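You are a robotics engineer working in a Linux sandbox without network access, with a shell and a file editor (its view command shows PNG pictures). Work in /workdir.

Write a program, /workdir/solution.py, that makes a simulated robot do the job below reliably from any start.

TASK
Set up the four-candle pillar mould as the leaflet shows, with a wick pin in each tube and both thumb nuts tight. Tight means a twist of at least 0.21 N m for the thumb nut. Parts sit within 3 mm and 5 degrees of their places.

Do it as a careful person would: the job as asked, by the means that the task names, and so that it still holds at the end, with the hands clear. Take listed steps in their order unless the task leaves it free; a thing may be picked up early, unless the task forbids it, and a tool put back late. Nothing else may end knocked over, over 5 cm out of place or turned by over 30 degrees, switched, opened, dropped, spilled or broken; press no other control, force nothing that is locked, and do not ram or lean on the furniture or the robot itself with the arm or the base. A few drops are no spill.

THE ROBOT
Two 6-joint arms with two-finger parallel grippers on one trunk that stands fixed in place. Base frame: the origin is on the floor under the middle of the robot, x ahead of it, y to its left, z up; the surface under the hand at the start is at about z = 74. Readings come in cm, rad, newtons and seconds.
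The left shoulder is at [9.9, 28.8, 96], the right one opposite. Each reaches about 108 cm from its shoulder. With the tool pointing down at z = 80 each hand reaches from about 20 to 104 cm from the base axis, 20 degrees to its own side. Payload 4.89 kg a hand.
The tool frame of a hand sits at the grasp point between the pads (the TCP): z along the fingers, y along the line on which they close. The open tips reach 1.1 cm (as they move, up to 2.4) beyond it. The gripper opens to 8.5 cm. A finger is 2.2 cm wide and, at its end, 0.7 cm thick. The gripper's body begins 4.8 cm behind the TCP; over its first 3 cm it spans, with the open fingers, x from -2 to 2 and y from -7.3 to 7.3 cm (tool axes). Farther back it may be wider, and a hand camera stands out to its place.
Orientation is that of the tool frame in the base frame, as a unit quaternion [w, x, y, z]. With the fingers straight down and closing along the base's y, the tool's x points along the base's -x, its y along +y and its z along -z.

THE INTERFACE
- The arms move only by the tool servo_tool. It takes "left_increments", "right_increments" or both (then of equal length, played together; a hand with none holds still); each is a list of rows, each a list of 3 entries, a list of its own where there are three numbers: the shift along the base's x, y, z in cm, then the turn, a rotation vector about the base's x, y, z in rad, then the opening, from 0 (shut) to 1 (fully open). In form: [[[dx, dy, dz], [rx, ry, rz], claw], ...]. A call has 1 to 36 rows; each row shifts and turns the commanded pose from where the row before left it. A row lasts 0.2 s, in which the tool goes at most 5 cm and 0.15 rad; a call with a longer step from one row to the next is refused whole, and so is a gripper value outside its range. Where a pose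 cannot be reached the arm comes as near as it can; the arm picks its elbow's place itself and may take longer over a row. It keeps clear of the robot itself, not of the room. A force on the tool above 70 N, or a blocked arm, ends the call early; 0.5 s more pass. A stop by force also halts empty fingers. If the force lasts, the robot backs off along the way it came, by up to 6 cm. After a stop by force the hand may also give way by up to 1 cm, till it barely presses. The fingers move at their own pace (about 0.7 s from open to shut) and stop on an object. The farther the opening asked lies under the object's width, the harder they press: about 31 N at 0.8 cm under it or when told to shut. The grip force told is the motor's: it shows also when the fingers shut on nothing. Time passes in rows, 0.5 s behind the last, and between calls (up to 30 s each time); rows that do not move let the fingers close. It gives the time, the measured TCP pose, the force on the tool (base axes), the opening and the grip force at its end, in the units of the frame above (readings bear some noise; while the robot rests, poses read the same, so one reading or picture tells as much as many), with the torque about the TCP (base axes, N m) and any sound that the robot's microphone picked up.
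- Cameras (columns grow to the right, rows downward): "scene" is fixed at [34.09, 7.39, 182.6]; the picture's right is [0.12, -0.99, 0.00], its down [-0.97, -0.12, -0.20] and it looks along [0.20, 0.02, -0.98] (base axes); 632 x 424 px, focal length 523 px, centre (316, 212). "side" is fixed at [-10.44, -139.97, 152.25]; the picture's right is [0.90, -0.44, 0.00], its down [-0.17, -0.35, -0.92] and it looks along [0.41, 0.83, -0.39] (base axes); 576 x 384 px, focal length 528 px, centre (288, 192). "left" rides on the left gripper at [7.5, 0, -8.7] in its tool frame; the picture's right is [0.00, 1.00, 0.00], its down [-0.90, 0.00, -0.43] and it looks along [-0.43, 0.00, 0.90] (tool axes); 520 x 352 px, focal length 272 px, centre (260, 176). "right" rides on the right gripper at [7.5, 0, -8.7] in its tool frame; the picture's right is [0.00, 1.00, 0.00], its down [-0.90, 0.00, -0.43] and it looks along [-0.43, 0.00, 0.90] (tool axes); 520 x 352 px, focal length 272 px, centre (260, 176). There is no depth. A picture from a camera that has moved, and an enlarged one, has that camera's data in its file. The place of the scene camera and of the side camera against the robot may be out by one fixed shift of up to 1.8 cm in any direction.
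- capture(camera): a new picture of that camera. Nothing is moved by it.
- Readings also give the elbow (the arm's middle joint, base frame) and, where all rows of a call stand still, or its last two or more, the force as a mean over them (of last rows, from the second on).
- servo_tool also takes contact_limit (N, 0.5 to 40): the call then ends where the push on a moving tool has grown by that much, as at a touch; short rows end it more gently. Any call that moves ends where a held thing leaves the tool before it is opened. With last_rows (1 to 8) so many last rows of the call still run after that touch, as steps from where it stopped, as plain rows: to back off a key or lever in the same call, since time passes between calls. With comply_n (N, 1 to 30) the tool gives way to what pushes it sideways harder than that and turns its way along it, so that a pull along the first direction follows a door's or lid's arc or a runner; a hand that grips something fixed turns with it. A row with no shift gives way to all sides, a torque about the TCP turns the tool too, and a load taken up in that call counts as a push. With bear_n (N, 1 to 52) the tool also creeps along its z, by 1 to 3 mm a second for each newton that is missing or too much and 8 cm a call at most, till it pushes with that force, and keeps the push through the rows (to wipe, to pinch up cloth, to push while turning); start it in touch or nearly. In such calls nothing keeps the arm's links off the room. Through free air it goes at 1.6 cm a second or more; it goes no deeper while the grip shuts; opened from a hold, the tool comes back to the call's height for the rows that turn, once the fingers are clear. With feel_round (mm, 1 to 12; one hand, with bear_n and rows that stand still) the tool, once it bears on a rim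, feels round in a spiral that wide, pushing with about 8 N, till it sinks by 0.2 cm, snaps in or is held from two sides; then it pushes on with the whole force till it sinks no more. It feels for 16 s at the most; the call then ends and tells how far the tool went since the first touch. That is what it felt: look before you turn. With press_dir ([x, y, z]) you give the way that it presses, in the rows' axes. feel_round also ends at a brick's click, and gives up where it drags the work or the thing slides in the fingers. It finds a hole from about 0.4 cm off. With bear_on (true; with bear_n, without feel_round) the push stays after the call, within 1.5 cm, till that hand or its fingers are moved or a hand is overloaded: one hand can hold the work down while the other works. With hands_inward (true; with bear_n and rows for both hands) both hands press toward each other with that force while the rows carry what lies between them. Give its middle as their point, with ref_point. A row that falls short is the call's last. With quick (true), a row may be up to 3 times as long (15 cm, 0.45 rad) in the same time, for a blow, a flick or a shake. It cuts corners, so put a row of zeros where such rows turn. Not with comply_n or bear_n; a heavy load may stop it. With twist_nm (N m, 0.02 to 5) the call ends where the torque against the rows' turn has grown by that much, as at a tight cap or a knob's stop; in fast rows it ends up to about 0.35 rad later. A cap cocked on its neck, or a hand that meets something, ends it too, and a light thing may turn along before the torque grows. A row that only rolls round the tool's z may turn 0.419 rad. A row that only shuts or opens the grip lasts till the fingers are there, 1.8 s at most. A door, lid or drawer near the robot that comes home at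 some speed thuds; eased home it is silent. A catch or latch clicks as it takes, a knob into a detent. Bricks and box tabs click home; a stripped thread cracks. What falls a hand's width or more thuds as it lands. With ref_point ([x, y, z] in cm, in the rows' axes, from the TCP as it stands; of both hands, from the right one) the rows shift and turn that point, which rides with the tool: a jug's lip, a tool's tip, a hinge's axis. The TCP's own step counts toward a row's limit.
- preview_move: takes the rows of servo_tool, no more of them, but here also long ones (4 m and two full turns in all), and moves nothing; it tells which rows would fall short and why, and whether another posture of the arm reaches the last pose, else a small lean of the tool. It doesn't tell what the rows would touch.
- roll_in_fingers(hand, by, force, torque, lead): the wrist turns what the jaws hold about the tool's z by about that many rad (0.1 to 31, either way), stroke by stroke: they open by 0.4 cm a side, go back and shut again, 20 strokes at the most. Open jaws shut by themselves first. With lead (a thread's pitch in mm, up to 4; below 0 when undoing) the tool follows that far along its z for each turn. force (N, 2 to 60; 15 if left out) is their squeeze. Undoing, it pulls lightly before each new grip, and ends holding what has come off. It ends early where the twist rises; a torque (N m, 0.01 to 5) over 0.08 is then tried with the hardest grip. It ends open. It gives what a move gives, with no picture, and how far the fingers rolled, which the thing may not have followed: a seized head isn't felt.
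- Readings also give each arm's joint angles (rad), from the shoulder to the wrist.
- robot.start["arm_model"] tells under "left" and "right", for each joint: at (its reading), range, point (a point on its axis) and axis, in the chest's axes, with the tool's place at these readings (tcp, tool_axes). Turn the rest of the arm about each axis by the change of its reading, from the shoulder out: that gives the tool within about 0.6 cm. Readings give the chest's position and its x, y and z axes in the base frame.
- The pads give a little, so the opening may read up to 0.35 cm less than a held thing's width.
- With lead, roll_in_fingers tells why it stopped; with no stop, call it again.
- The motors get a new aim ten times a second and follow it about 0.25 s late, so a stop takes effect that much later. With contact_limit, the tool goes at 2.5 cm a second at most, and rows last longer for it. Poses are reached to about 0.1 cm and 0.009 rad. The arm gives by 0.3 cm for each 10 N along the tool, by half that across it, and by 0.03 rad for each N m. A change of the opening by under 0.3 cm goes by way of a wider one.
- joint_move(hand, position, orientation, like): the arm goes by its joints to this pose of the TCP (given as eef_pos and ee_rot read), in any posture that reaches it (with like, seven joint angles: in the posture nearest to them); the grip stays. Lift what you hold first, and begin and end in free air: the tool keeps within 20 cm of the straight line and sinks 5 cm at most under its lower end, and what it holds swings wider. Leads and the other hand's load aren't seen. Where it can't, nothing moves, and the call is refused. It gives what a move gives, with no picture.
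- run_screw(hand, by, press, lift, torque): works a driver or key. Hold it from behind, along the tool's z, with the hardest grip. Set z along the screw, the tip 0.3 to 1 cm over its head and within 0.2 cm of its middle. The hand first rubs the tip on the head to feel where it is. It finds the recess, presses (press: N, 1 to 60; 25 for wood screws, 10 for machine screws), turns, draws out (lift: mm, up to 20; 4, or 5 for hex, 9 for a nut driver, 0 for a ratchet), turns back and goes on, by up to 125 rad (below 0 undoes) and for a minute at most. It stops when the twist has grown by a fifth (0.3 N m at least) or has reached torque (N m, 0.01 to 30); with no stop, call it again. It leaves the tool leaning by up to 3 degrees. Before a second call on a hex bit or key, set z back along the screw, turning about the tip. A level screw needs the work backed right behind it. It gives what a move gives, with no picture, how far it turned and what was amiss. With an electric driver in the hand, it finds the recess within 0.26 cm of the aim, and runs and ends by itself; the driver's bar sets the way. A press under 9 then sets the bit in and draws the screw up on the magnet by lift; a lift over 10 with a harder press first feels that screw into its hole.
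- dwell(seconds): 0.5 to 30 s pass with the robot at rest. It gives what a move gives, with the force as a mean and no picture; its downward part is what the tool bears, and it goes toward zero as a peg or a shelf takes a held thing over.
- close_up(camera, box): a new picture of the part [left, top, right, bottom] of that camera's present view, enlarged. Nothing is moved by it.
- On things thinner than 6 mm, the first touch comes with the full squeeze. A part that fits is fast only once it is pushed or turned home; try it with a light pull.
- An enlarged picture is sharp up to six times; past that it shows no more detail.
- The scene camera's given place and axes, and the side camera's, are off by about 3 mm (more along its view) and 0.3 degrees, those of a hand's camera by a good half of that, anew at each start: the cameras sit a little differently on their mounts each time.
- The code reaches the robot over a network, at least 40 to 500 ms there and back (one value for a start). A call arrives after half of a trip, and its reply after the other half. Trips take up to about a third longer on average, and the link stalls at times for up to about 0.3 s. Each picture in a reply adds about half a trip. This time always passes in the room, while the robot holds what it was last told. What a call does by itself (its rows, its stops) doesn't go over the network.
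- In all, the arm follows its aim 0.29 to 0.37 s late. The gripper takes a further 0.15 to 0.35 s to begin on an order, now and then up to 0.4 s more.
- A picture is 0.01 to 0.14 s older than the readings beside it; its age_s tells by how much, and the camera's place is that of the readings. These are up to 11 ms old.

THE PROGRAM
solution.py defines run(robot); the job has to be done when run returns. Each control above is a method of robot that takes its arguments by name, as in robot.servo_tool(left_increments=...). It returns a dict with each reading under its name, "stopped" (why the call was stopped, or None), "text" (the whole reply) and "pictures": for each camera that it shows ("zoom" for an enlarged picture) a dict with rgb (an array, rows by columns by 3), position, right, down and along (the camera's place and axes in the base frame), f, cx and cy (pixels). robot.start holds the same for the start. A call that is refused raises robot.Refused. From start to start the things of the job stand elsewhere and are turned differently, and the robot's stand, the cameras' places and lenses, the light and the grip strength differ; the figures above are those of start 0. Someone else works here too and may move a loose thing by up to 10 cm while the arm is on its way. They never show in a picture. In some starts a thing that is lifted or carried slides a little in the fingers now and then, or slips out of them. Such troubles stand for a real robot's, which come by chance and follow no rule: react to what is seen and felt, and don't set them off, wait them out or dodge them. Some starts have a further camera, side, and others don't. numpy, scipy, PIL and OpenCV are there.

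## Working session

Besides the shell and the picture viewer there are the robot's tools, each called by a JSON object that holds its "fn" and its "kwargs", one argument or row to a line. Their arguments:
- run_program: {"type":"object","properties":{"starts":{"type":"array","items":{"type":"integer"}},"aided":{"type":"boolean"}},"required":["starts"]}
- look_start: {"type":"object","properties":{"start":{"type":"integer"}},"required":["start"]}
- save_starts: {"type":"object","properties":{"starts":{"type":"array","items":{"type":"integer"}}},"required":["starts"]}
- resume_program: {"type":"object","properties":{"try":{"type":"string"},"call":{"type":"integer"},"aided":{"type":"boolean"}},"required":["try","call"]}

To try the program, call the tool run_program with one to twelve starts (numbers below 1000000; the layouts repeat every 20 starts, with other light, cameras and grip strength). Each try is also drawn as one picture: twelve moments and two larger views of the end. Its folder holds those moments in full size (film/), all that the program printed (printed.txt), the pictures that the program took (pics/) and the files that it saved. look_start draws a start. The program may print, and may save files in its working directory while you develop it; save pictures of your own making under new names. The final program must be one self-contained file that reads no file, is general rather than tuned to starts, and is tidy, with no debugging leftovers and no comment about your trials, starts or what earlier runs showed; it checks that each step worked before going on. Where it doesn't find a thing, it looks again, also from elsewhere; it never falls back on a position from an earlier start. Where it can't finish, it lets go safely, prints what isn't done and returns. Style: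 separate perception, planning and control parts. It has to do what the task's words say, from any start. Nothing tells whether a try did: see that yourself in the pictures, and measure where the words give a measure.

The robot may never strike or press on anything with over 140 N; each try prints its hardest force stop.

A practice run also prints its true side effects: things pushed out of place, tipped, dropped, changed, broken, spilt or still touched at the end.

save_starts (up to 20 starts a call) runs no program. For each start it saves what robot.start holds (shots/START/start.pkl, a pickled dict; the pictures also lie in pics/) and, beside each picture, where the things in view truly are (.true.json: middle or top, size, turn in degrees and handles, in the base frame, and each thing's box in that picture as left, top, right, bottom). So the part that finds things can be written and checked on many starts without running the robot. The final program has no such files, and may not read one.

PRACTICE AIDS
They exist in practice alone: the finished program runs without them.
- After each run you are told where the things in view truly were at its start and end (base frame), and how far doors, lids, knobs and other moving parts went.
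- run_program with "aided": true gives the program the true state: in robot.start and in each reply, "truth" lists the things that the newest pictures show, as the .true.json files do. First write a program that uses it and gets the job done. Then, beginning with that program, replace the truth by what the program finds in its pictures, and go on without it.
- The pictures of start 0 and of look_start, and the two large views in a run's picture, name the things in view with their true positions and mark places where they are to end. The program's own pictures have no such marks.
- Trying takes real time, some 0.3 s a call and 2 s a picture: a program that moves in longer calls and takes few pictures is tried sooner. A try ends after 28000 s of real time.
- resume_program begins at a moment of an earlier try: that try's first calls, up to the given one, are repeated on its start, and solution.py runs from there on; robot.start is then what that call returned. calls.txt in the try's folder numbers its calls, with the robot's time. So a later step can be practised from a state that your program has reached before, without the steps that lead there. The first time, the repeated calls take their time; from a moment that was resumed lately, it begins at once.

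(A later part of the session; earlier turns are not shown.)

```bash
cd /workdir; ls; ls dev dev/src; wc -l dev/src/*; cat dev/mk.sh; cat dev/src/a_*.py
```

```text
dev
pics
runs
shots
solution.py
start0
dev:
cal1.npy
cal2.npy
calt.py
cases.py
ctl.py
exp.py
exp2.py
exp2_head.py
fake.py
hook.py
lay.py
lib.py
load.py
m.png
m2.png
m3.png
m_scene0.png
m_scene1.png
mk.sh
mont.py
reach.py
sh.py
src
src_019
src_old
t1.py
t2.py
t3.py
t4.py
tmp.py
trace.py

dev/src:
a_model.py
b_percept.py
c_plan.py
d_control.py
e_job.py
  313 dev/src/a_model.py
  643 dev/src/b_percept.py
  367 dev/src/c_plan.py
  174 dev/src/d_control.py
  433 dev/src/e_job.py
 1930 total
#!/bin/bash
# mk.sh exp | dev | final
cd /workdir
case $1 in
 exp) cat dev/src/[a-e]_*.py dev/hook.py dev/trace.py dev/exp.py > solution.py;;
 dev) cat dev/src/[a-e]_*.py dev/hook.py dev/trace.py > solution.py;;
 final) cat dev/src/[a-e]_*.py > solution.py;;
esac
python3 -c "import ast;ast.parse(open('solution.py').read())"; date
"""Sets up the four-candle pillar mould in the order of its leaflet.

Wick pins, seals, tubes, pouring trough, spacer sleeves, thumb nuts. Lengths are in cm and
angles in rad, in the robot's base frame. The file has four parts: the shapes of the kit and
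of the gripper, perception, planning, and control.
"""
from contextlib import suppress
from dataclasses import dataclass, field, replace
from functools import cached_property
from itertools import chain, product

import cv2
import numpy as np
from scipy import ndimage
from scipy.spatial import cKDTree
from scipy.spatial.transform import Rotation

# =============================================================================================
# Shapes
# =============================================================================================

UP = np.array([0.0, 0.0, 1.0])
POINTING_DOWN = Rotation.from_quat([0, 1, 0, 0])


def unit(v):
    return v / np.linalg.norm(v, axis=-1, keepdims=True)


def flat_distance(a, b):
    return float(np.hypot(a[0] - b[0], a[1] - b[1]))


def wrapped(angle):
    return (angle + np.pi) % (2 * np.pi) - np.pi


def rotation_between(a, b):
    normal = np.cross(a, b)
    return normal / max(np.linalg.norm(normal), 1e-9) * np.arccos(np.clip(a @ b, -1, 1))


def spokes(count):
    angles = np.linspace(0, 2 * np.pi, count, endpoint=False)
    return np.c_[np.cos(angles), np.sin(angles), np.zeros(count)]


def box_corners(low, high):
    return np.array([[x, y, z] for x in (low[0], high[0]) for y in (low[1], high[1])
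                     for z in (low[2], high[2])])


@dataclass(eq=False)
class Pose:
    """A place and three axes (columns).

    For the TCP, yaw 0 has the camera on the robot's side, and a tilt above 0 raises the camera.
    """
    position: np.ndarray
    axes: np.ndarray = field(default_factory=lambda: np.eye(3))

    @classmethod
    def of_tool(cls, position, yaw=0.0, tilt=0.0, roll=0.0):
        rotation = Rotation.from_euler("ZYX", [yaw, tilt, roll]) * POINTING_DOWN
        return cls(np.array(position, float), rotation.as_matrix())

    @property
    def tool_angles(self):
        return (Rotation.from_matrix(self.axes) * POINTING_DOWN.inv()).as_euler("ZYX")

    @property
    def axis(self):
        return self.axes[:, 2]

    @property
    def heading(self):
        return float(np.arctan2(self.axes[1, 0], self.axes[0, 0]))

    def world(self, local):
        return self.position + np.asarray(local, float) @ self.axes.T

    def local(self, world):
        return (np.asarray(world, float) - self.position) @ self.axes

    def shifted(self, shift):
        return replace(self, position=self.position + shift)

    def drawn_back(self, distance):
        return self.shifted(-distance * self.axis)

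    def at_height(self, z):
        return self.shifted((z - self.position[2]) * UP)

    def turned(self, turn, about):
        matrix = Rotation.from_rotvec(turn).as_matrix()
        return replace(self, position=about + matrix @ (self.position - about), axes=matrix @ self.axes)

    def relative_to(self, frame):
        return replace(self, position=frame.local(self.position), axes=frame.axes.T @ self.axes)

    def carried_by(self, frame):
        return replace(self, position=frame.world(self.position), axes=frame.axes @ self.axes)


# ---- the kit --------------------------------------------------------------------------------

TABLE = 74.0
BASE_TOP = TABLE + 1.6
STUD_TOP = TABLE + 15.05
PIN_TOP = TABLE + 13.9
SOCKETS = (-8.1, -2.7, 2.7, 8.1)
STUDS = (-12.8, 12.8)
TROUGH_FLOOR, TROUGH_WALLS, TROUGH_HOLE, EAR_HOLE = 0.9, 21.8, 1.6, 0.46


@dataclass(frozen=True, eq=False)
class Kind:
    """One kind of part, in a frame at the middle of its underside, with z up."""
    name: str
    colour: str
    frusta: tuple = ()        # lower radius, upper radius, lower height, upper height, x
    plate: tuple = ()         # length, width, height
    walls: tuple = ()         # length, width, height
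    reversible: bool = False  # both ends are alike
    rings: tuple = ()         # sharp circles seen from above: radius, height, +1 if brighter inside
    under_rings: tuple = ()   # those seen when it is upside down
    top_lead: float = 0.0     # by how much the former outscore the latter when it is upright
    channel: int = 0          # the colour channel in which the rings stand out
    least_score: float = 0.0  # the share of the rings that shows when it stands on the table
    width: float = 0.0        # where the fingers hold it when it stands
    tips: float = 0.0         # height of the finger tips then
    stretches: tuple = ()     # where they can hold it when it has fallen: from, to, width
    lean: float = 0.1         # from how far aslant it still settles on its end
    places: tuple = ()        # where it goes, along the base
    entry: float = 0.0        # height of its underside when it first meets what it goes onto
    seat: float = 0.0         # height of its underside when it is home

    @cached_property
    def hulls(self):
        """The corner points of each convex piece."""
        return ([box_corners((-x / 2, -y / 2, 0), (x / 2, y / 2, z))
                 for x, y, z in filter(None, (self.plate, self.walls))]
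                + [np.vstack([r0 * spokes(24) + [x, 0, z0], r1 * spokes(24) + [x, 0, z1]])
                   for r0, r1, z0, z1, x in self.frusta])

    @cached_property
    def surface(self):
        def steps(low, high):
            return np.linspace(low, high, int((high - low) / 0.7) + 2)

        def face(x, y, z):
            return np.stack(np.meshgrid(steps(-x / 2, x / 2), steps(-y / 2, y / 2), z), -1)[:, :, 0]

        points = [np.interp(z, (z0, z1), (r0, r1)) * spokes(12) + [x, 0, z]
                  for r0, r1, z0, z1, x in self.frusta for z in steps(z0, z1)]
        if self.plate:
            points += list(face(*self.plate))
        if self.walls:
            top = face(*self.walls)
            points += [top[0], top[-1], top[:, 0], top[:, -1]]
        return np.vstack(points)

    @cached_property
    def height(self):
        return float(self.surface[:, 2].max())

    @cached_property
    def radius(self):
        return float(self.surface[:, 0].max())


BASE = Kind("base", "bright", plate=(29.6, 8.6, BASE_TOP - TABLE),
            frusta=tuple((0.4, 0.4, BASE_TOP - TABLE, STUD_TOP - TABLE, x) for x in STUDS))
PIN = Kind("wick pin", "bright", frusta=((1.1, 1.1, 0, 0.8, 0), (0.15, 0.15, 0.8, 13.2, 0)),
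           rings=((1.1, 0.8, 1),), channel=0, least_score=0.75,
           width=0.3, tips=10.4, stretches=((3.5, 5.5, 0.3), (10.2, 12.2, 0.3)), lean=0.3,
           places=SOCKETS, entry=BASE_TOP, seat=BASE_TOP - 0.9)
SEAL = Kind("seal", "red",
            frusta=((2.2, 2.2, 0, 0.8, 0), (1.68, 1.68, 0.8, 1.6, 0), (1.68, 1.46, 1.6, 2.0, 0)),
            rings=((1.46, 2.0, 1), (0.91, 2.0, -1)), under_rings=((2.2, 0, 1), (0.5, 0, -1)),
            top_lead=-0.2, channel=0, least_score=0.35,
            width=3.35, tips=0.95, stretches=((0, 0.8, 4.4),), lean=0.8,
            places=SOCKETS, entry=PIN_TOP, seat=BASE_TOP)
TUBE = Kind("tube", "blue", frusta=((2.0, 2.0, 0, 9.0, 0),), reversible=True,
            rings=((1.99, 9.0, 1), (1.70, 9.0, -1)), channel=2, least_score=0.35,
            width=4.0, tips=6.6, stretches=((3.8, 5.8, 4.0), (6.4, 8.4, 4.0)), lean=0.22,
            places=SOCKETS, entry=BASE_TOP + 2.0, seat=BASE_TOP + 0.8)
TROUGH = Kind("pouring trough", "bright", plate=(28.6, 5.4, TROUGH_FLOOR), walls=(TROUGH_WALLS, 5.4, 2.2),
              least_score=0.45, width=5.4, tips=0.6, places=(0.0,), entry=STUD_TOP, seat=TABLE + 11.02)
SPACER = Kind("spacer sleeve", "dark", frusta=((0.95, 0.95, 0, 2.0, 0),), reversible=True,
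              rings=((0.95, 2.0, -1), (0.44, 1.9, -1)), channel=1, least_score=0.3,
              width=1.9, tips=0.6, stretches=((0, 2.0, 1.9),), lean=0.45,
              places=STUDS, entry=STUD_TOP, seat=TROUGH.seat + TROUGH_FLOOR)
NUT = Kind("thumb nut", "yellow", frusta=((0.9, 0.9, 0, 0.5, 0), (1.5, 1.5, 0.5, 1.6, 0)),
           rings=((1.43, 1.6, 1), (0.43, 1.6, -1)), under_rings=((0.9, 0, 1), (0.43, 0, -1)),
           top_lead=0.13, channel=0, least_score=0.6,
           width=3.0, tips=0.4, stretches=((0.5, 1.6, 3.0),), lean=0.45,
           places=STUDS, entry=STUD_TOP, seat=SPACER.seat + 2.0)
ROUND_KINDS = (PIN, SEAL, TUBE, SPACER, NUT)
LEAFLET_ORDER = (PIN, SEAL, TUBE, TROUGH, SPACER, NUT)


@dataclass(eq=False)
class Part(Pose):
    """A part at some pose, with a score for how well a picture bears that out.

    A stray is one that was found by its outline in several views, as it lay after a fall.
    """
    kind: Kind = None
    score: float = 0.0
    stray: bool = False

    @classmethod
    def level(cls, kind, x, y, heading=0.0, z=TABLE, score=0.0):
        return cls(np.array([x, y, z]), Rotation.from_rotvec(heading * UP).as_matrix(), kind, score)

    @property
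    def slant(self):
        return float(np.arccos(np.clip(self.axis[2], -1, 1)))

    @property
    def stands_on_table(self):
        return self.slant < 0.01 and self.position[2] < TABLE + 0.01

    @property
    def middle(self):
        return self.at(self.kind.height / 2)

    @property
    def waist(self):
        """The middle of the widest piece."""
        _, _, low, high, _ = max(self.kind.frusta)
        return self.at((low + high) / 2)

    @property
    def lowest(self):
        return float(np.vstack(self.hulls())[:, 2].min())

    def at(self, height):
        return self.position + height * self.axis

    def flipped(self):
        return self.turned(np.pi * self.axes[:, 0], self.middle)

    def reversed(self):
        """The part the other way up, with its widest piece where it was."""
        return self.turned(np.pi * self.axes[:, 0], self.waist)

    def aimed(self, axis, about):
        """The part, turned the short way till it points along this axis."""
        return self.turned(rotation_between(self.axis, axis), about)

    def hulls(self):
        return [self.world(hull) for hull in self.kind.hulls]

    def surface(self):
        return self.world(self.kind.surface)


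def seated(kind, place, base):
    """A part as it sits when it is home on this base."""
    return Part(base.world([place, 0, kind.seat - TABLE]), base.axes, kind)


def hulls_of(parts):
    return [hull for part in parts for hull in part.hulls()]


# ---- the gripper ----------------------------------------------------------------------------

CAMERA_AT = np.array([7.52, 0.03, -8.73])
CAMERA_AXES = np.array([[0.0, 1.0, 0.0], [-0.9027, 0.0, -0.4302], [-0.4302, 0.0, 0.9027]]).T
FULL_GAP = 8.5
PALM = 4.8
BODY_BOXES = np.array([[[-2.0, -4.3, -10.5], [2.0, 4.3, -PALM]],     # the body
                       [[-4.5, -4.5, -30.0], [4.5, 4.5, -10.3]],     # the wrist
                       [[3.5, -1.4, -13.0], [10.0, 1.4, -8.6]],      # the camera
                       [[-5.6, -1.6, -12.6], [-3.0, 1.6, -8.6]]])    # the box opposite to it
BODY_CORNERS = np.vstack([box_corners(*box) for box in BODY_BOXES])


def tip_reach(gap):
    """How far the finger tips stand beyond the TCP at this opening."""
    return float(np.interp(gap, (0, 2.1, 3.4, 4.7, 6.0, 7.3, 8.5),
                           (2.4, 2.39, 2.3, 2.14, 1.88, 1.53, 1.08)))


def tip_height(pose, gap):
    """The height of the finger tips' lowest corner."""
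    return float(pose.world([[x, 0, tip_reach(gap)] for x in (-1.1, 1.1)])[:, 2].min())


def tip_points(pose, gap):
    """Points just within the ends of both fingers."""
    return pose.world([[x, side * (gap / 2 + 0.35), tip_reach(gap) - 0.1]
                       for x in (-0.9, 0, 0.9) for side in (-1, 1)])


def finger_boxes(gap):
    """Both fingers with their links, as boxes (low corner, high corner) in the tool frame."""
    tip, pad = tip_reach(gap), gap / 2
    link = max(6.7, pad + 3.05)
    one = np.array([[[-1.1, pad, tip - 3.8], [1.1, pad + 0.72, tip]],
                    [[-1.1, pad, tip - 4.0], [1.1, pad + 1.3, tip - 0.55]],
                    [[-1.95, pad, tip - 5.6], [1.95, pad + 1.8, tip - 3.8]],
                    [[-1.5, pad, tip - 5.6], [1.5, pad + 3.5, tip - 4.2]],
                    [[-1.95, pad, tip - 7.2], [1.95, (pad + 3.5 + link) / 2, tip - 5.6]],
                    [[-1.95, 1.0, -9.0], [1.95, link, tip - 7.2]]])
    return np.concatenate([one, np.sort(one * [1, -1, 1], axis=1)])


def gripper_boxes(gap):
    return np.concatenate([finger_boxes(gap), BODY_BOXES])
```

```bash
cd /workdir; cat dev/src/c_*.py
```

```text
# =============================================================================================
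# Planning
# =============================================================================================

SAFE_LEVEL = STUD_TOP + 1.9
ARM_LENGTH, ARM_OFFSET, WRIST_LENGTH, TOOL_LENGTH, HOUSING = 81.6, 13.4, 10.0, 24.2, 6.5
WALL, LEAFLET = 72.0, 18.0    # how far left of the base's middle, and how far behind it, they may begin
YAWS = np.radians(np.arange(-120, 121, 15))
TILTS = np.radians(np.arange(-60, 61, 7.5))


# ---- reach and paths ------------------------------------------------------------------------

def spare_reach(shoulder, pose):
    """How far a pose is from where the arm is stretched out, or nears the other, parked hand."""
    x, y, _ = pose.position
    wrist = pose.position - TOOL_LENGTH * pose.axis - shoulder
    out = np.sqrt(max(wrist[:2] @ wrist[:2] - ARM_OFFSET ** 2, 0))
    lean = np.arctan2(pose.axis[:2] @ unit(wrist[:2]), -pose.axis[2])
    stretch = np.hypot(out - WRIST_LENGTH * np.cos(lean), wrist[2] - WRIST_LENGTH * np.sin(lean))
    return min(ARM_LENGTH - stretch, np.sign(shoulder[1]) * y + 0.6 * x - 8)


def within_reach(shoulder, pose, spare):
    """The pose, drawn toward the shoulder as far as the arm needs."""
    for _ in range(3):
        lack = max(spare - spare_reach(shoulder, pose), 0)
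        pose = pose.shifted(lack * unit((shoulder - pose.position) * [1, 1, 0]))
    return pose


def parking_pose(shoulder, base):
    return Pose.of_tool([40, np.clip(base.position[1] + 44 * np.sign(shoulder[1]), -50, 45), 112])


def viewpoint(target, distance, yaw=0.0, tilt=0.0, off_axis=0.15):
    """The pose from which the camera has the target in the part of its view above the fingers."""
    pose = Pose.of_tool(np.zeros(3), yaw, tilt)
    sight = CAMERA_AXES @ [0, -np.sin(off_axis), np.cos(off_axis)]
    return pose.shifted(target - pose.world(CAMERA_AT + distance * sight))


def aloft(pose, held=None, level=SAFE_LEVEL):
    """The pose straight above or below, at which the hand and its load just clear this level."""
    lowest = tip_height(pose, 0) - 0.3
    if held:
        lowest = min(lowest, held.carried_by(pose).lowest)
    return pose.shifted((level - lowest) * UP)


def beside(pose, base, coming_from):
    """A stop next to the base, so that a part passes over no more of the mould than it has to."""
    back = unit(np.cross(base.axes[:, 0], UP) * np.sign(base.axes[1, 0]))
    return pose.shifted((9 if (coming_from - base.position) @ back > 5 else -11.5) * back)


def poses_between(start, goal, shares, winding):
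    """Poses on the straight way; winding is the whole turns in the start's yaw."""
    angles = start.tool_angles + [winding, 0, 0]
    return [Pose.of_tool(start.position + s * (goal.position - start.position),
                         *(angles + s * (goal.tool_angles - angles))) for s in shares]


def rows_through(poses, opening):
    return [[(b.position - a.position).tolist(),
             Rotation.from_matrix(b.axes @ a.axes.T).as_rotvec().tolist(), opening]
            for a, b in zip(poses, poses[1:])]


def straight_path(start, goal, stride, winding):
    """Poses along a straight line, one for each row, starting and ending gently."""
    turn = np.abs(goal.tool_angles - start.tool_angles - [winding, 0, 0]).sum()
    steps = max(np.linalg.norm(goal.position - start.position) / stride, turn / 0.14)
    ease = [0.3, 0.7] if steps > 1.5 else [0.5] if steps > 0.4 else []
    weights = ease + [1.0] * int(np.ceil(max(steps - 2 * sum(ease), 0 if ease else 1))) + ease[::-1]
    return poses_between(start, goal, np.cumsum(weights) / sum(weights), winding)


# ---- room round the hand --------------------------------------------------------------------

def clearance(pose, boxes, obstacles):
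    """The least distance, up to 2 cm, from the obstacles to these boxes of the gripper."""
    points = pose.local(obstacles)
    near = points[((points > boxes[:, 0].min(0) - 2) & (points < boxes[:, 1].max(0) + 2)).all(axis=1)]
    outside = np.maximum(boxes[:, None, 0] - near, near - boxes[:, None, 1])
    distance = np.linalg.norm(np.maximum(outside, 0), axis=2) + np.minimum(outside.max(axis=2), 0)
    return float(distance.min(initial=2))


def clears_table(pose):
    return pose.world(BODY_CORNERS)[:, 2].min() > TABLE + 2.2


def wrist_housings(shoulder, pose):
    """The middles of the three housings between the gripper and the forearm."""
    first = pose.position - TOOL_LENGTH * pose.axis
    outward, radial = np.sign(shoulder[1]), (first - shoulder) * [1, 1, 0]
    swing = np.arcsin(min(ARM_OFFSET / np.linalg.norm(radial), 1))
    ahead = Rotation.from_rotvec(outward * swing * UP).apply(unit(radial))
    lean = np.arctan2(pose.axis @ ahead, -pose.axis[2])
    second = first - WRIST_LENGTH * (np.cos(lean) * ahead + np.sin(lean) * UP)
    return np.array([first, second, second + 12.7 * outward * np.cross(UP, ahead)])


def surrounding_room(points, base):
    """How far points keep from the table, the leaflet that leans back behind the parts, and the wall."""
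    x, y, z = (points - base.position).T
    return float(np.min([z, (z - x + LEAFLET) / np.sqrt(2), WALL - y]))


def off_the_wall(pose, base):
    """The pose, moved to the right as far as the forearm needs to keep off the wall at any yaw."""
    excess = pose.position[1] + ARM_OFFSET + HOUSING + 7 - base.position[1] - WALL
    return pose.shifted([0, -max(excess, 0), 0])


def arm_room(shoulder, pose, base, obstacles):
    """How much room a pose leaves: in the arm's reach, and round its wrist."""
    housings = wrist_housings(shoulder, pose)
    apart = np.linalg.norm(housings[:, None] - obstacles, axis=2).min()
    free = min(apart, surrounding_room(housings, base)) - HOUSING - 1
    return min(free, spare_reach(shoulder, pose) - 0.3, spare_reach(shoulder, aloft(pose)) + 1)


def carrying_level(way, held, gap, bench):
    """The lowest level at which the hand and its load keep clear of everything along this way."""
    obstacles, boxes = bench.obstacles(), gripper_boxes(gap)
    nearest = cKDTree(obstacles)

    def is_free(pose):
        load = held.carried_by(pose).surface()
        return min(clearance(pose, boxes, obstacles), nearest.query(load)[0].min(),
                   surrounding_room(np.vstack([load, pose.world(BODY_CORNERS)]), bench.base)) > 1.9

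    return next((level for level in np.arange(TABLE + 3, SAFE_LEVEL - 1, 2)
                 if level > held.carried_by(way[0]).lowest
                 and all(is_free(aloft(pose, held, level)) for pose in way)), SAFE_LEVEL)


# ---- taking a part --------------------------------------------------------------------------

@dataclass
class Grasp:
    part: Part
    pose: Pose
    width: float
    gap: float
    room: float
    merit: float = 0.0


def yaws_along(heading):
    """The yaws within the wrist's range at which the jaws close across this direction."""
    return [yaw for yaw in (wrapped(heading), wrapped(heading + np.pi)) if abs(yaw) < 2.1]


def plan_grasp(part, obstacles):
    """The way to take a standing part from above that leaves the most room round the gripper."""
    kind = part.kind
    centre = part.at(kind.tips + tip_reach(kind.width))
    grasps = []
    for yaw, margin in product(yaws_along(part.heading) if kind is TROUGH else YAWS[1:-1], (1.8, 0.9)):
        pose, gap = Pose.of_tool(centre, yaw), kind.width + margin
        room = clearance(pose, gripper_boxes(gap), obstacles)
        grasps.append(Grasp(part, pose, kind.width, gap, room,
                            min(room, 1.2) + 0.4 * margin - 0.1 * abs(yaw)))
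    return max(grasps, key=lambda grasp: grasp.merit)


def room_to_take(shoulder, grasp, base):
    """What an arm has to spare at a grasp from above: of its reach, and toward the wall."""
    return min(spare_reach(shoulder, grasp.pose) - 0.3,
               surrounding_room(wrist_housings(shoulder, grasp.pose), base) - HOUSING)


def stray_poses(part):
    """Poses at which the pads have a fair bite of a fallen part, each with its width and that bite."""
    floor = part.lowest + 0.2
    yaws = YAWS if abs(part.axis[2]) > 0.96 else yaws_along(np.arctan2(part.axis[1], part.axis[0]))
    for (low, high, width), yaw, tilt, depth in product(part.kind.stretches, yaws, TILTS, (0.85, 0.35)):
        pose = Pose.of_tool(np.zeros(3), yaw, tilt)
        pose = pose.shifted(part.at((low + high) / 2) - pose.world((tip_reach(width) - depth) * UP))
        pose = pose.shifted(max(floor - tip_height(pose, width), 0) * UP)
        x, _, z = pose.local([part.at(height) for height in np.linspace(low, high, 11)]).T
        bite = np.mean((np.abs(x) < 1.0) & (z < tip_reach(width) - 0.15)) * max((high - low) / 1.2, 1)
        if bite > 0.5 and clears_table(pose) and clearance(pose, BODY_BOXES, part.surface()) > 0.5:
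            yield pose, width, 2 * min(bite, 1) + 0.8 * min(tip_reach(width) - z.mean(), 1)


def plan_rescues(part, bench, shoulders):
    """Ways to take a fallen part, with the hand for each; first those that get it most upright."""
    obstacles = bench.obstacles(part)
    obstacles = obstacles[obstacles[:, 2] > part.lowest + 0.25]
    ways = [part, part.flipped()] if part.kind.reversible else [part]
    options, slants = [], {}
    for way in (way for way in ways if len(ways) == 1 or way.axis[2] > -0.5):
        for pose, width, hold in stray_poses(way):
            held, tilt = in_fingers(way, pose), pose.tool_angles[1]
            key = (round(held.slant, 2), *np.round(held.position, 1), np.sign(held.axis[0]))
            if key not in slants:
                slants[key] = min([slant for slant, _ in resting_tilts(held, width)]
                                  + [0.5 if upside_down(held) else np.pi])
            arm_rooms = {side: arm_room(shoulder, pose, bench.base, obstacles)
                         for side, shoulder in shoulders.items()}
            for margin in (2.4, 1.0):
                room = clearance(pose, gripper_boxes(width + margin), obstacles)
                for side, other in arm_rooms.items():
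                    least = min(room, other)
                    merit = (2 * min(least, 0.8) - 20 * (least < 0.1) - 2 * max(slants[key], 0.1) + hold
                             + 0.3 * margin - 0.5 * tilt ** 2 - 0.1 * abs(pose.tool_angles[0])
                             + 0.02 * min(other, 10))
                    options.append((side, Grasp(way, pose, width, width + margin, least, merit)))
    return sorted(options, key=lambda option: -option[1].merit)


def in_fingers(part, pose):
    """A part in the tool frame once the jaws have shut: they centre it and turn it along the pads."""
    held = part.relative_to(pose)
    if part.kind is TROUGH:
        held = held.turned(-wrapped(2 * held.heading) / 2 * UP, held.position)
    gripped = held.at((1.5 * UP - held.position) @ held.axis)
    return held.aimed(unit(held.axis * [1, 0, 1]), gripped).shifted([0, -gripped[1], 0])


def in_the_way(grasp, bench):
    """The loose part that leaves this grasp no room, if there is one."""
    others = [part for part in bench.loose if flat_distance(part.middle, grasp.part.middle) > 0.1]
    rooms = [clearance(grasp.pose, gripper_boxes(grasp.gap), part.surface()) for part in others]
    return others[int(np.argmin(rooms))] if min(rooms, default=1) < 0.1 else None


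# ---- passing a part from hand to hand -------------------------------------------------------

def upside_down(held):
    """Whether a part is held by its underside, so that one hand alone can't stand it up."""
    return held.kind in (SEAL, NUT) and held.axis[2] > 0.87


def plan_handover(held, shoulder, base):
    """The poses of the giving and the taking hand: they lean together, with their jaws crosswise."""
    inward, lean = -np.sign(shoulder[1]), 3 * np.pi / 8
    giving = Pose.of_tool([base.position[0] - 12, 0, SAFE_LEVEL + 7], roll=inward * lean)
    part = held.carried_by(giving)
    giving = giving.turned(rotation_between(part.axis, giving.axis), part.waist)
    taking = Pose.of_tool(part.waist, inward * np.pi / 2, lean)
    return giving, taking.drawn_back(tip_reach(2 * held.kind.radius) - 0.9)


# ---- setting a part down on the table -------------------------------------------------------

def touching_table(held, gap, spot, yaw, tilt):
    """The pose at which the held part, or else a finger tip, meets the table at this spot."""
    pose = Pose.of_tool(np.zeros(3), yaw, tilt)
    part = held.carried_by(pose)
    return pose.shifted(np.r_[spot[:2] - part.middle[:2], TABLE - min(part.lowest, tip_height(pose, gap))])


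def resting_tilts(held, gap):
    """The tilts at which a held part can be let go on its end or its side; the most upright first.

    Each comes with how far the part is then from standing.
    """
    options = []
    for tilt in TILTS:
        pose = touching_table(held, gap, np.zeros(3), 0, tilt)
        slant = held.carried_by(pose).slant
        askew = wrapped(4 * slant) / 4
        if clears_table(pose) and abs(askew) <= held.kind.lean:
            options.append((slant if held.kind in (SEAL, NUT) else slant - askew + abs(askew), tilt))
    return sorted(options)


def plan_set_down(held, gap, bench, shoulders, side, here):
    """Poses at which to leave the held part in the open; best first.

    Spots near here are liked, and those from which either hand can take the part.
    """
    obstacles, shoulder = bench.obstacles(), shoulders[side]
    footprints = cKDTree(obstacles[:, :2])

    def liking(spot):
        above = Pose.of_tool(spot + 12 * UP)
        shared = all(spare_reach(each, above) > 1.5 for each in shoulders.values())
        return 3 * shared - 0.04 * flat_distance(spot, here)

    spots = bench.base.position + [[x, y, 0] for x in range(-17, 15, 2) for y in range(-34, 35, 2)]
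    spots = sorted(spots, key=lambda spot: -liking(spot) - min(footprints.query(spot[:2])[0], 9))[:90:3]
    options = []
    for (slant, tilt), spot, yaw in product(resting_tilts(held, gap)[:2], spots, YAWS[::2]):
        pose = touching_table(held, gap, spot, yaw, tilt)
        part = held.carried_by(pose)
        space = footprints.query(part.surface()[:, :2])[0].min()
        room = min(arm_room(shoulder, pose, bench.base, obstacles), space - 1)
        if slant > held.kind.lean:
            toward_top = np.sign(part.axis @ [np.cos(yaw), np.sin(yaw), 0])
            next_grasp = Pose.of_tool(part.middle + UP, yaw, 0.8 * toward_top)
            room = min(room, max(arm_room(shoulder, next_grasp, bench.base, obstacles), 0.4))
        if room > 0:
            room = min(room, clearance(pose, gripper_boxes(gap + 1.3), obstacles))
            merit = 2 * min(room, 2) + 0.5 * min(space, 7) - 6 * slant - 0.1 * abs(yaw) + liking(spot)
            options.append((merit, room, pose))
    return [pose for _, room, pose in sorted(options, key=lambda option: -option[0]) if room > 0.3]


# ---- putting a part home --------------------------------------------------------------------

def plan_setting(held, target, yaw):
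    """The pose of the TCP, near this yaw, that brings a held part onto its target."""
    pose = Pose.of_tool(np.zeros(3), yaw)
    pose = pose.turned(rotation_between(held.carried_by(pose).axis, UP), pose.position)
    if held.kind is TROUGH:
        error = wrapped(2 * (target.heading - held.carried_by(pose).heading)) / 2
        pose = pose.turned(error * UP, pose.position)
    return pose.shifted(target.position - held.carried_by(pose).position)


def setting_yaw(kind, target, base, present_yaw):
    """The jaws close across the base, clear of the studs, with the camera toward the nearer end.

    A pin is so thin that the camera can stay toward the robot, where it sees the whole base.
    A nut is set on with the wrist wound back, ready to turn it.
    """
    if kind is PIN:
        across = min(yaws_along(base.heading + np.pi / 2), key=abs)
        return across + 0.08 * (target.position - base.position)[1]
    if kind is NUT:
        return 1.3
    if kind is TROUGH:
        return min(yaws_along(base.heading), key=lambda yaw: abs(yaw - present_yaw))
    outward = target.position - base.position
    return max(yaws_along(base.heading), key=lambda yaw: Pose.of_tool(UP, yaw).axes[:, 0] @ outward)


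@dataclass
class Move:
    side: str
    grasp: Grasp
    place: float
    spare: float
    merit: float


def choose_move(bench, parts, shoulders, active):
    """Which hand takes which of these parts where: the place that is hardest to serve comes first.

    If the move's spare reach is below zero, no hand reaches both the part and the place.
    """
    kind = parts[0].kind
    grasps = [plan_grasp(part, bench.obstacles(part)) for part in parts]

    def best_for(place):
        target = seated(kind, place, bench.base)
        moves = []
        for grasp, (side, shoulder) in product(grasps, shoulders.items()):
            held = in_fingers(grasp.part, grasp.pose)
            above = aloft(plan_setting(held, target, grasp.pose.tool_angles[0]), held)
            to_part = room_to_take(shoulder, grasp, bench.base)
            spare = min(to_part, spare_reach(shoulder, above) - 0.7, 5)
            merit = (spare + 3 * min(grasp.room, 1) + grasp.part.score + (side == active)
                     - 0.05 * flat_distance(grasp.part.position, target.position)
                     - 20 * (spare < 0) - 40 * (to_part < 0) - 10 * (grasp.room < 0.1))
            moves.append(Move(side, grasp, place, spare, merit))
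        return max(moves, key=lambda move: move.merit)

    return min(map(best_for, bench.open_places(kind)), key=lambda move: move.spare)
```

```bash
cd /workdir; cat dev/src/d_*.py; cat dev/exp2_head.py dev/exp2.py
```

```text
# =============================================================================================
# Control
# =============================================================================================

STILL = [0.0, 0.0, 0.0]
TOUCH = 4.0
THREAD_PITCH_MM = 1.25
SNUG, TIGHT = 0.1, 0.33


class Setback(Exception):
    """A step didn't work; it can be begun again."""


class OutOfReach(Setback):
    """The arm stopped short of where it was sent."""


class Impasse(Exception):
    """The job can't go on."""


class Arm:
    """One arm with its gripper and camera."""

    def __init__(self, robot, side):
        self.robot, self.side = robot, side
        self.reading = robot.start
        self.opening = min(self.gap / FULL_GAP, 1.0)
        self.mount = np.zeros(6)
        self.held = None
        self.held_as_seen = None
        self.reach_margin = 0.6
        self.shoulder = np.add(robot.start["chest position"], robot.start["arm_model"][side]["point"][0])

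    @property
    def pose(self):
        w, x, y, z = self.reading[f"{self.side}_ee_rot"]
        return Pose(np.array(self.reading[f"{self.side}_eef_pos"], float),
                    Rotation.from_quat([x, y, z, w]).as_matrix())

    @property
    def winding(self):
        """The whole turns of the wrist that the pose's yaw doesn't tell."""
        joints = self.reading[f"{self.side}_joint angles"]
        yaw = np.sign(self.shoulder[1]) * (joints[-1] - joints[0])
        return 2 * np.pi * round((yaw - self.pose.tool_angles[0]) / (2 * np.pi))

    @property
    def gap(self):
        return float(self.reading[f"{self.side}_finger_gap"])

    @property
    def load(self):
        """The held part where it now is."""
        return self.held.carried_by(self.pose)

    def grips(self, kind):
        return self.gap > max(kind.width - 0.5, 0.12)

    def look(self):
        picture = self.robot.capture(camera=self.side)["pictures"][self.side]
        return View(picture, self.gap, self.mount)

    def can_reach(self, goal):
        """Whether the arm gets to the pose above this one, and down to it."""
        poses = poses_between(self.pose, aloft(goal, self.held), np.linspace(0, 1, 4), self.winding)
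        rows = rows_through(poses + [goal], self.opening)
        return "every row is in reach" in self.robot.preview_move(**{f"{self.side}_increments": rows})

    def servo(self, rows, **options):
        self.reading = self.robot.servo_tool(**{f"{self.side}_increments": rows}, **options)
        stopped = self.reading["stopped"] or ""
        if self.held and "left the tool" in stopped:
            self.reading = self.robot.dwell(seconds=1.0)
        if self.held and not self.grips(self.held.kind):
            name, self.held = self.held.kind.name, None
            raise Setback(f"the {name} slipped out of the fingers")
        if self.held and "left the tool" in stopped:
            raise Setback(f"the {self.held.kind.name} slid in the fingers")
        if not stopped and "out of reach" in self.reading["text"]:
            self.reach_margin = min(self.reach_margin + 0.4, 2.0)
            raise OutOfReach(f"the {self.side} arm fell short")
        return bool(stopped)

    def play(self, rows, **options):
        """Runs the rows and comes to rest. Tells whether something stopped them."""
        rows = rows + [[STILL, STILL, self.opening]] * 2
        return any(self.servo(rows[first:first + 36], **options) for first in range(0, len(rows), 36))

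    def way_to(self, goal, stride):
        return straight_path(self.pose, goal, stride, self.winding)

    def move(self, goal, stride=4.5, **options):
        return self.play(rows_through([self.pose] + self.way_to(goal, stride), self.opening), **options)

    def fly(self, goal, stride=4.2):
        """Goes through free air, keeping within the arm's reach all the way."""
        way = [within_reach(self.shoulder, pose, self.reach_margin) for pose in self.way_to(goal, stride)]
        if self.play(rows_through([self.pose] + way, self.opening)):
            raise Setback("the arm was stopped on its way")

    def rise(self, level=SAFE_LEVEL):
        above = aloft(self.pose, self.held, level)
        if above.position[2] > self.pose.position[2] + 0.6:
            self.fly(above, 3.0)

    def travel(self, goal, gap=None):
        """Rises above everything, if it isn't there yet, and goes to a pose up there."""
        self.rise()
        if gap is not None:
            self.opening = min(gap / FULL_GAP, 1.0)
        self.fly(goal)

    def carry(self, goal, bench):
        """Brings the load to a pose above everything, low over the table, so that it can't fall far."""
        level = carrying_level([self.pose] + self.way_to(goal, 1.5), self.held, self.gap, bench)
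        self.rise(level)
        self.fly(aloft(goal, self.held, level), 3.6)
        self.rise()

    def feel_to(self, goal, stride=0.45, force=TOUCH):
        """Goes slowly, ready to stop at a touch. Tells whether it touched."""
        return self.move(goal, stride=stride, contact_limit=force)

    def settle(self, goal, tolerance, slant=0.015):
        """Closes in on a pose nearby by small corrections."""
        for _ in range(5):
            pose = self.pose
            point = self.held.position if self.held else np.zeros(3)
            miss = goal.world(point) - pose.world(point)
            turn = Rotation.from_matrix(goal.axes @ pose.axes.T).as_rotvec()
            if np.linalg.norm(turn) < slant:
                if np.hypot(*miss[:2]) < tolerance and abs(miss[2]) < 0.2:
                    return
                turn = np.zeros(3)
            gain = 1.0 if np.linalg.norm(miss) > 0.4 else 0.7
            if self.feel_to(pose.turned(gain * turn, pose.world(point)).shifted(gain * miss)):
                return

    def feel_round(self):
        """Bears lightly on a rim and feels round till the held part sinks."""
        self.servo([[STILL, STILL, self.opening]] * 2, bear_n=5, feel_round=4)

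    def spin(self, angle):
        """Turns the held part about its own axis while bearing lightly on it."""
        count = int(np.ceil(angle / 0.14))
        self.play([[STILL, (self.pose.axis * angle / count).tolist(), self.opening]] * count,
                  bear_n=4, ref_point=(self.load.position - self.pose.position).tolist())

    def roll(self, angle, torque):
        """Runs a nut along its thread. Gives the angle rolled, and whether the torque was reached."""
        rolled = 0.0
        for _ in range(4):
            self.reading = self.robot.roll_in_fingers(hand=self.side, by=angle - rolled, torque=torque,
                                                      lead=np.sign(angle) * THREAD_PITCH_MM)
            self.opening = self.gap / FULL_GAP
            rolled += np.sign(angle) * abs(self.reading["fingers rolled"])
            stopped = self.reading["stopped"] or ""
            if "nothing" in stopped:
                raise Setback("the thumb nut left the fingers")
            if stopped or abs(rolled) > abs(angle) - 1:
                break
        return abs(rolled), "torque asked for" in stopped

    def set_jaws(self, gap):
        self.opening = min(gap / FULL_GAP, 1.0)
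        self.servo([[STILL, STILL, self.opening]])

    def release(self):
        self.held = None
        self.set_jaws(self.gap + 1.3)

def _setup(robot):
    robot.start.setdefault("arm_model",{h:{"point":[[6.0,y,0.0]]} for h,y in(("left",42.),("right",-42.))})
    robot.start.setdefault("chest position",[0,0,96.])
    j=Job(robot); j.bench=Bench(Part.level(BASE,72.98891285215089,-15.874566522402388,1.5718513519744008)); j.focus=j.bench.base.position
    j.bench.home={(k,p) for k in LEAFLET_ORDER for p in k.places}
    for h,m in {'right': [0.07314954292118538, 0.048179156671074516, 0.22461978210220798, 0.0021367775702507484, 0.001445489640539711, 0.0008291971988887148], 'left': [0.03566063235155647, 0.06259912099451488, 0.005723475693195382, -0.0008754387891603557, 0.00022632666933194762, 0.002247357639931093]}.items(): j.arms[h].mount=np.array(m)
    return j
def nuts(j):
    j.arm.look(); log('   truth',[(x['centre'],x['yaw'],x.get('tilt')) for x in _S['truth'] if 'nut' in x['name'] or 'trough' in x['name']])
def curve(j,step,most,limit):
    a=j.arm; a.set_jaws(0); a.set_jaws(0); y0=a.pose.tool_angles[0]; out=[]
    for i in range(most):
        a.servo([[STILL,(a.pose.axis*step).tolist(),0]]+[[STILL,STILL,0]]*2)
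        t=a.reading[a.side+'_wrist_torque'][2]; out.append('%.2f:%.2f'%(y0-a.pose.tool_angles[0],t))
        if abs(t)>limit: break
    log('   curve',_now(),'gap',a.gap,'N',a.reading[a.side+'_grasp_force'],' '.join(out),a.reading[a.side+'_ft_force'])
    a.set_jaws(NUT.width+1.6); nuts(j)
def _run(robot):
    j=_setup(robot); a=j.arm
    j.reach_for_nut(12.8); nuts(j); a.roll(30,SNUG); nuts(j); curve(j,0.05,10,0.15)
    a.roll(-2.5,TIGHT); nuts(j)
    j.reach_for_nut(-12.8); nuts(j); a.roll(30,SNUG); nuts(j); curve(j,0.05,25,0.26)
    j.reach_for_nut(12.8); nuts(j); curve(j,0.1,28,0.26)
    j.reach_for_nut(-12.8); nuts(j); curve(j,0.05,20,0.26)
    j.reach_for_nut(12.8); nuts(j); curve(j,0.05,25,2)
```

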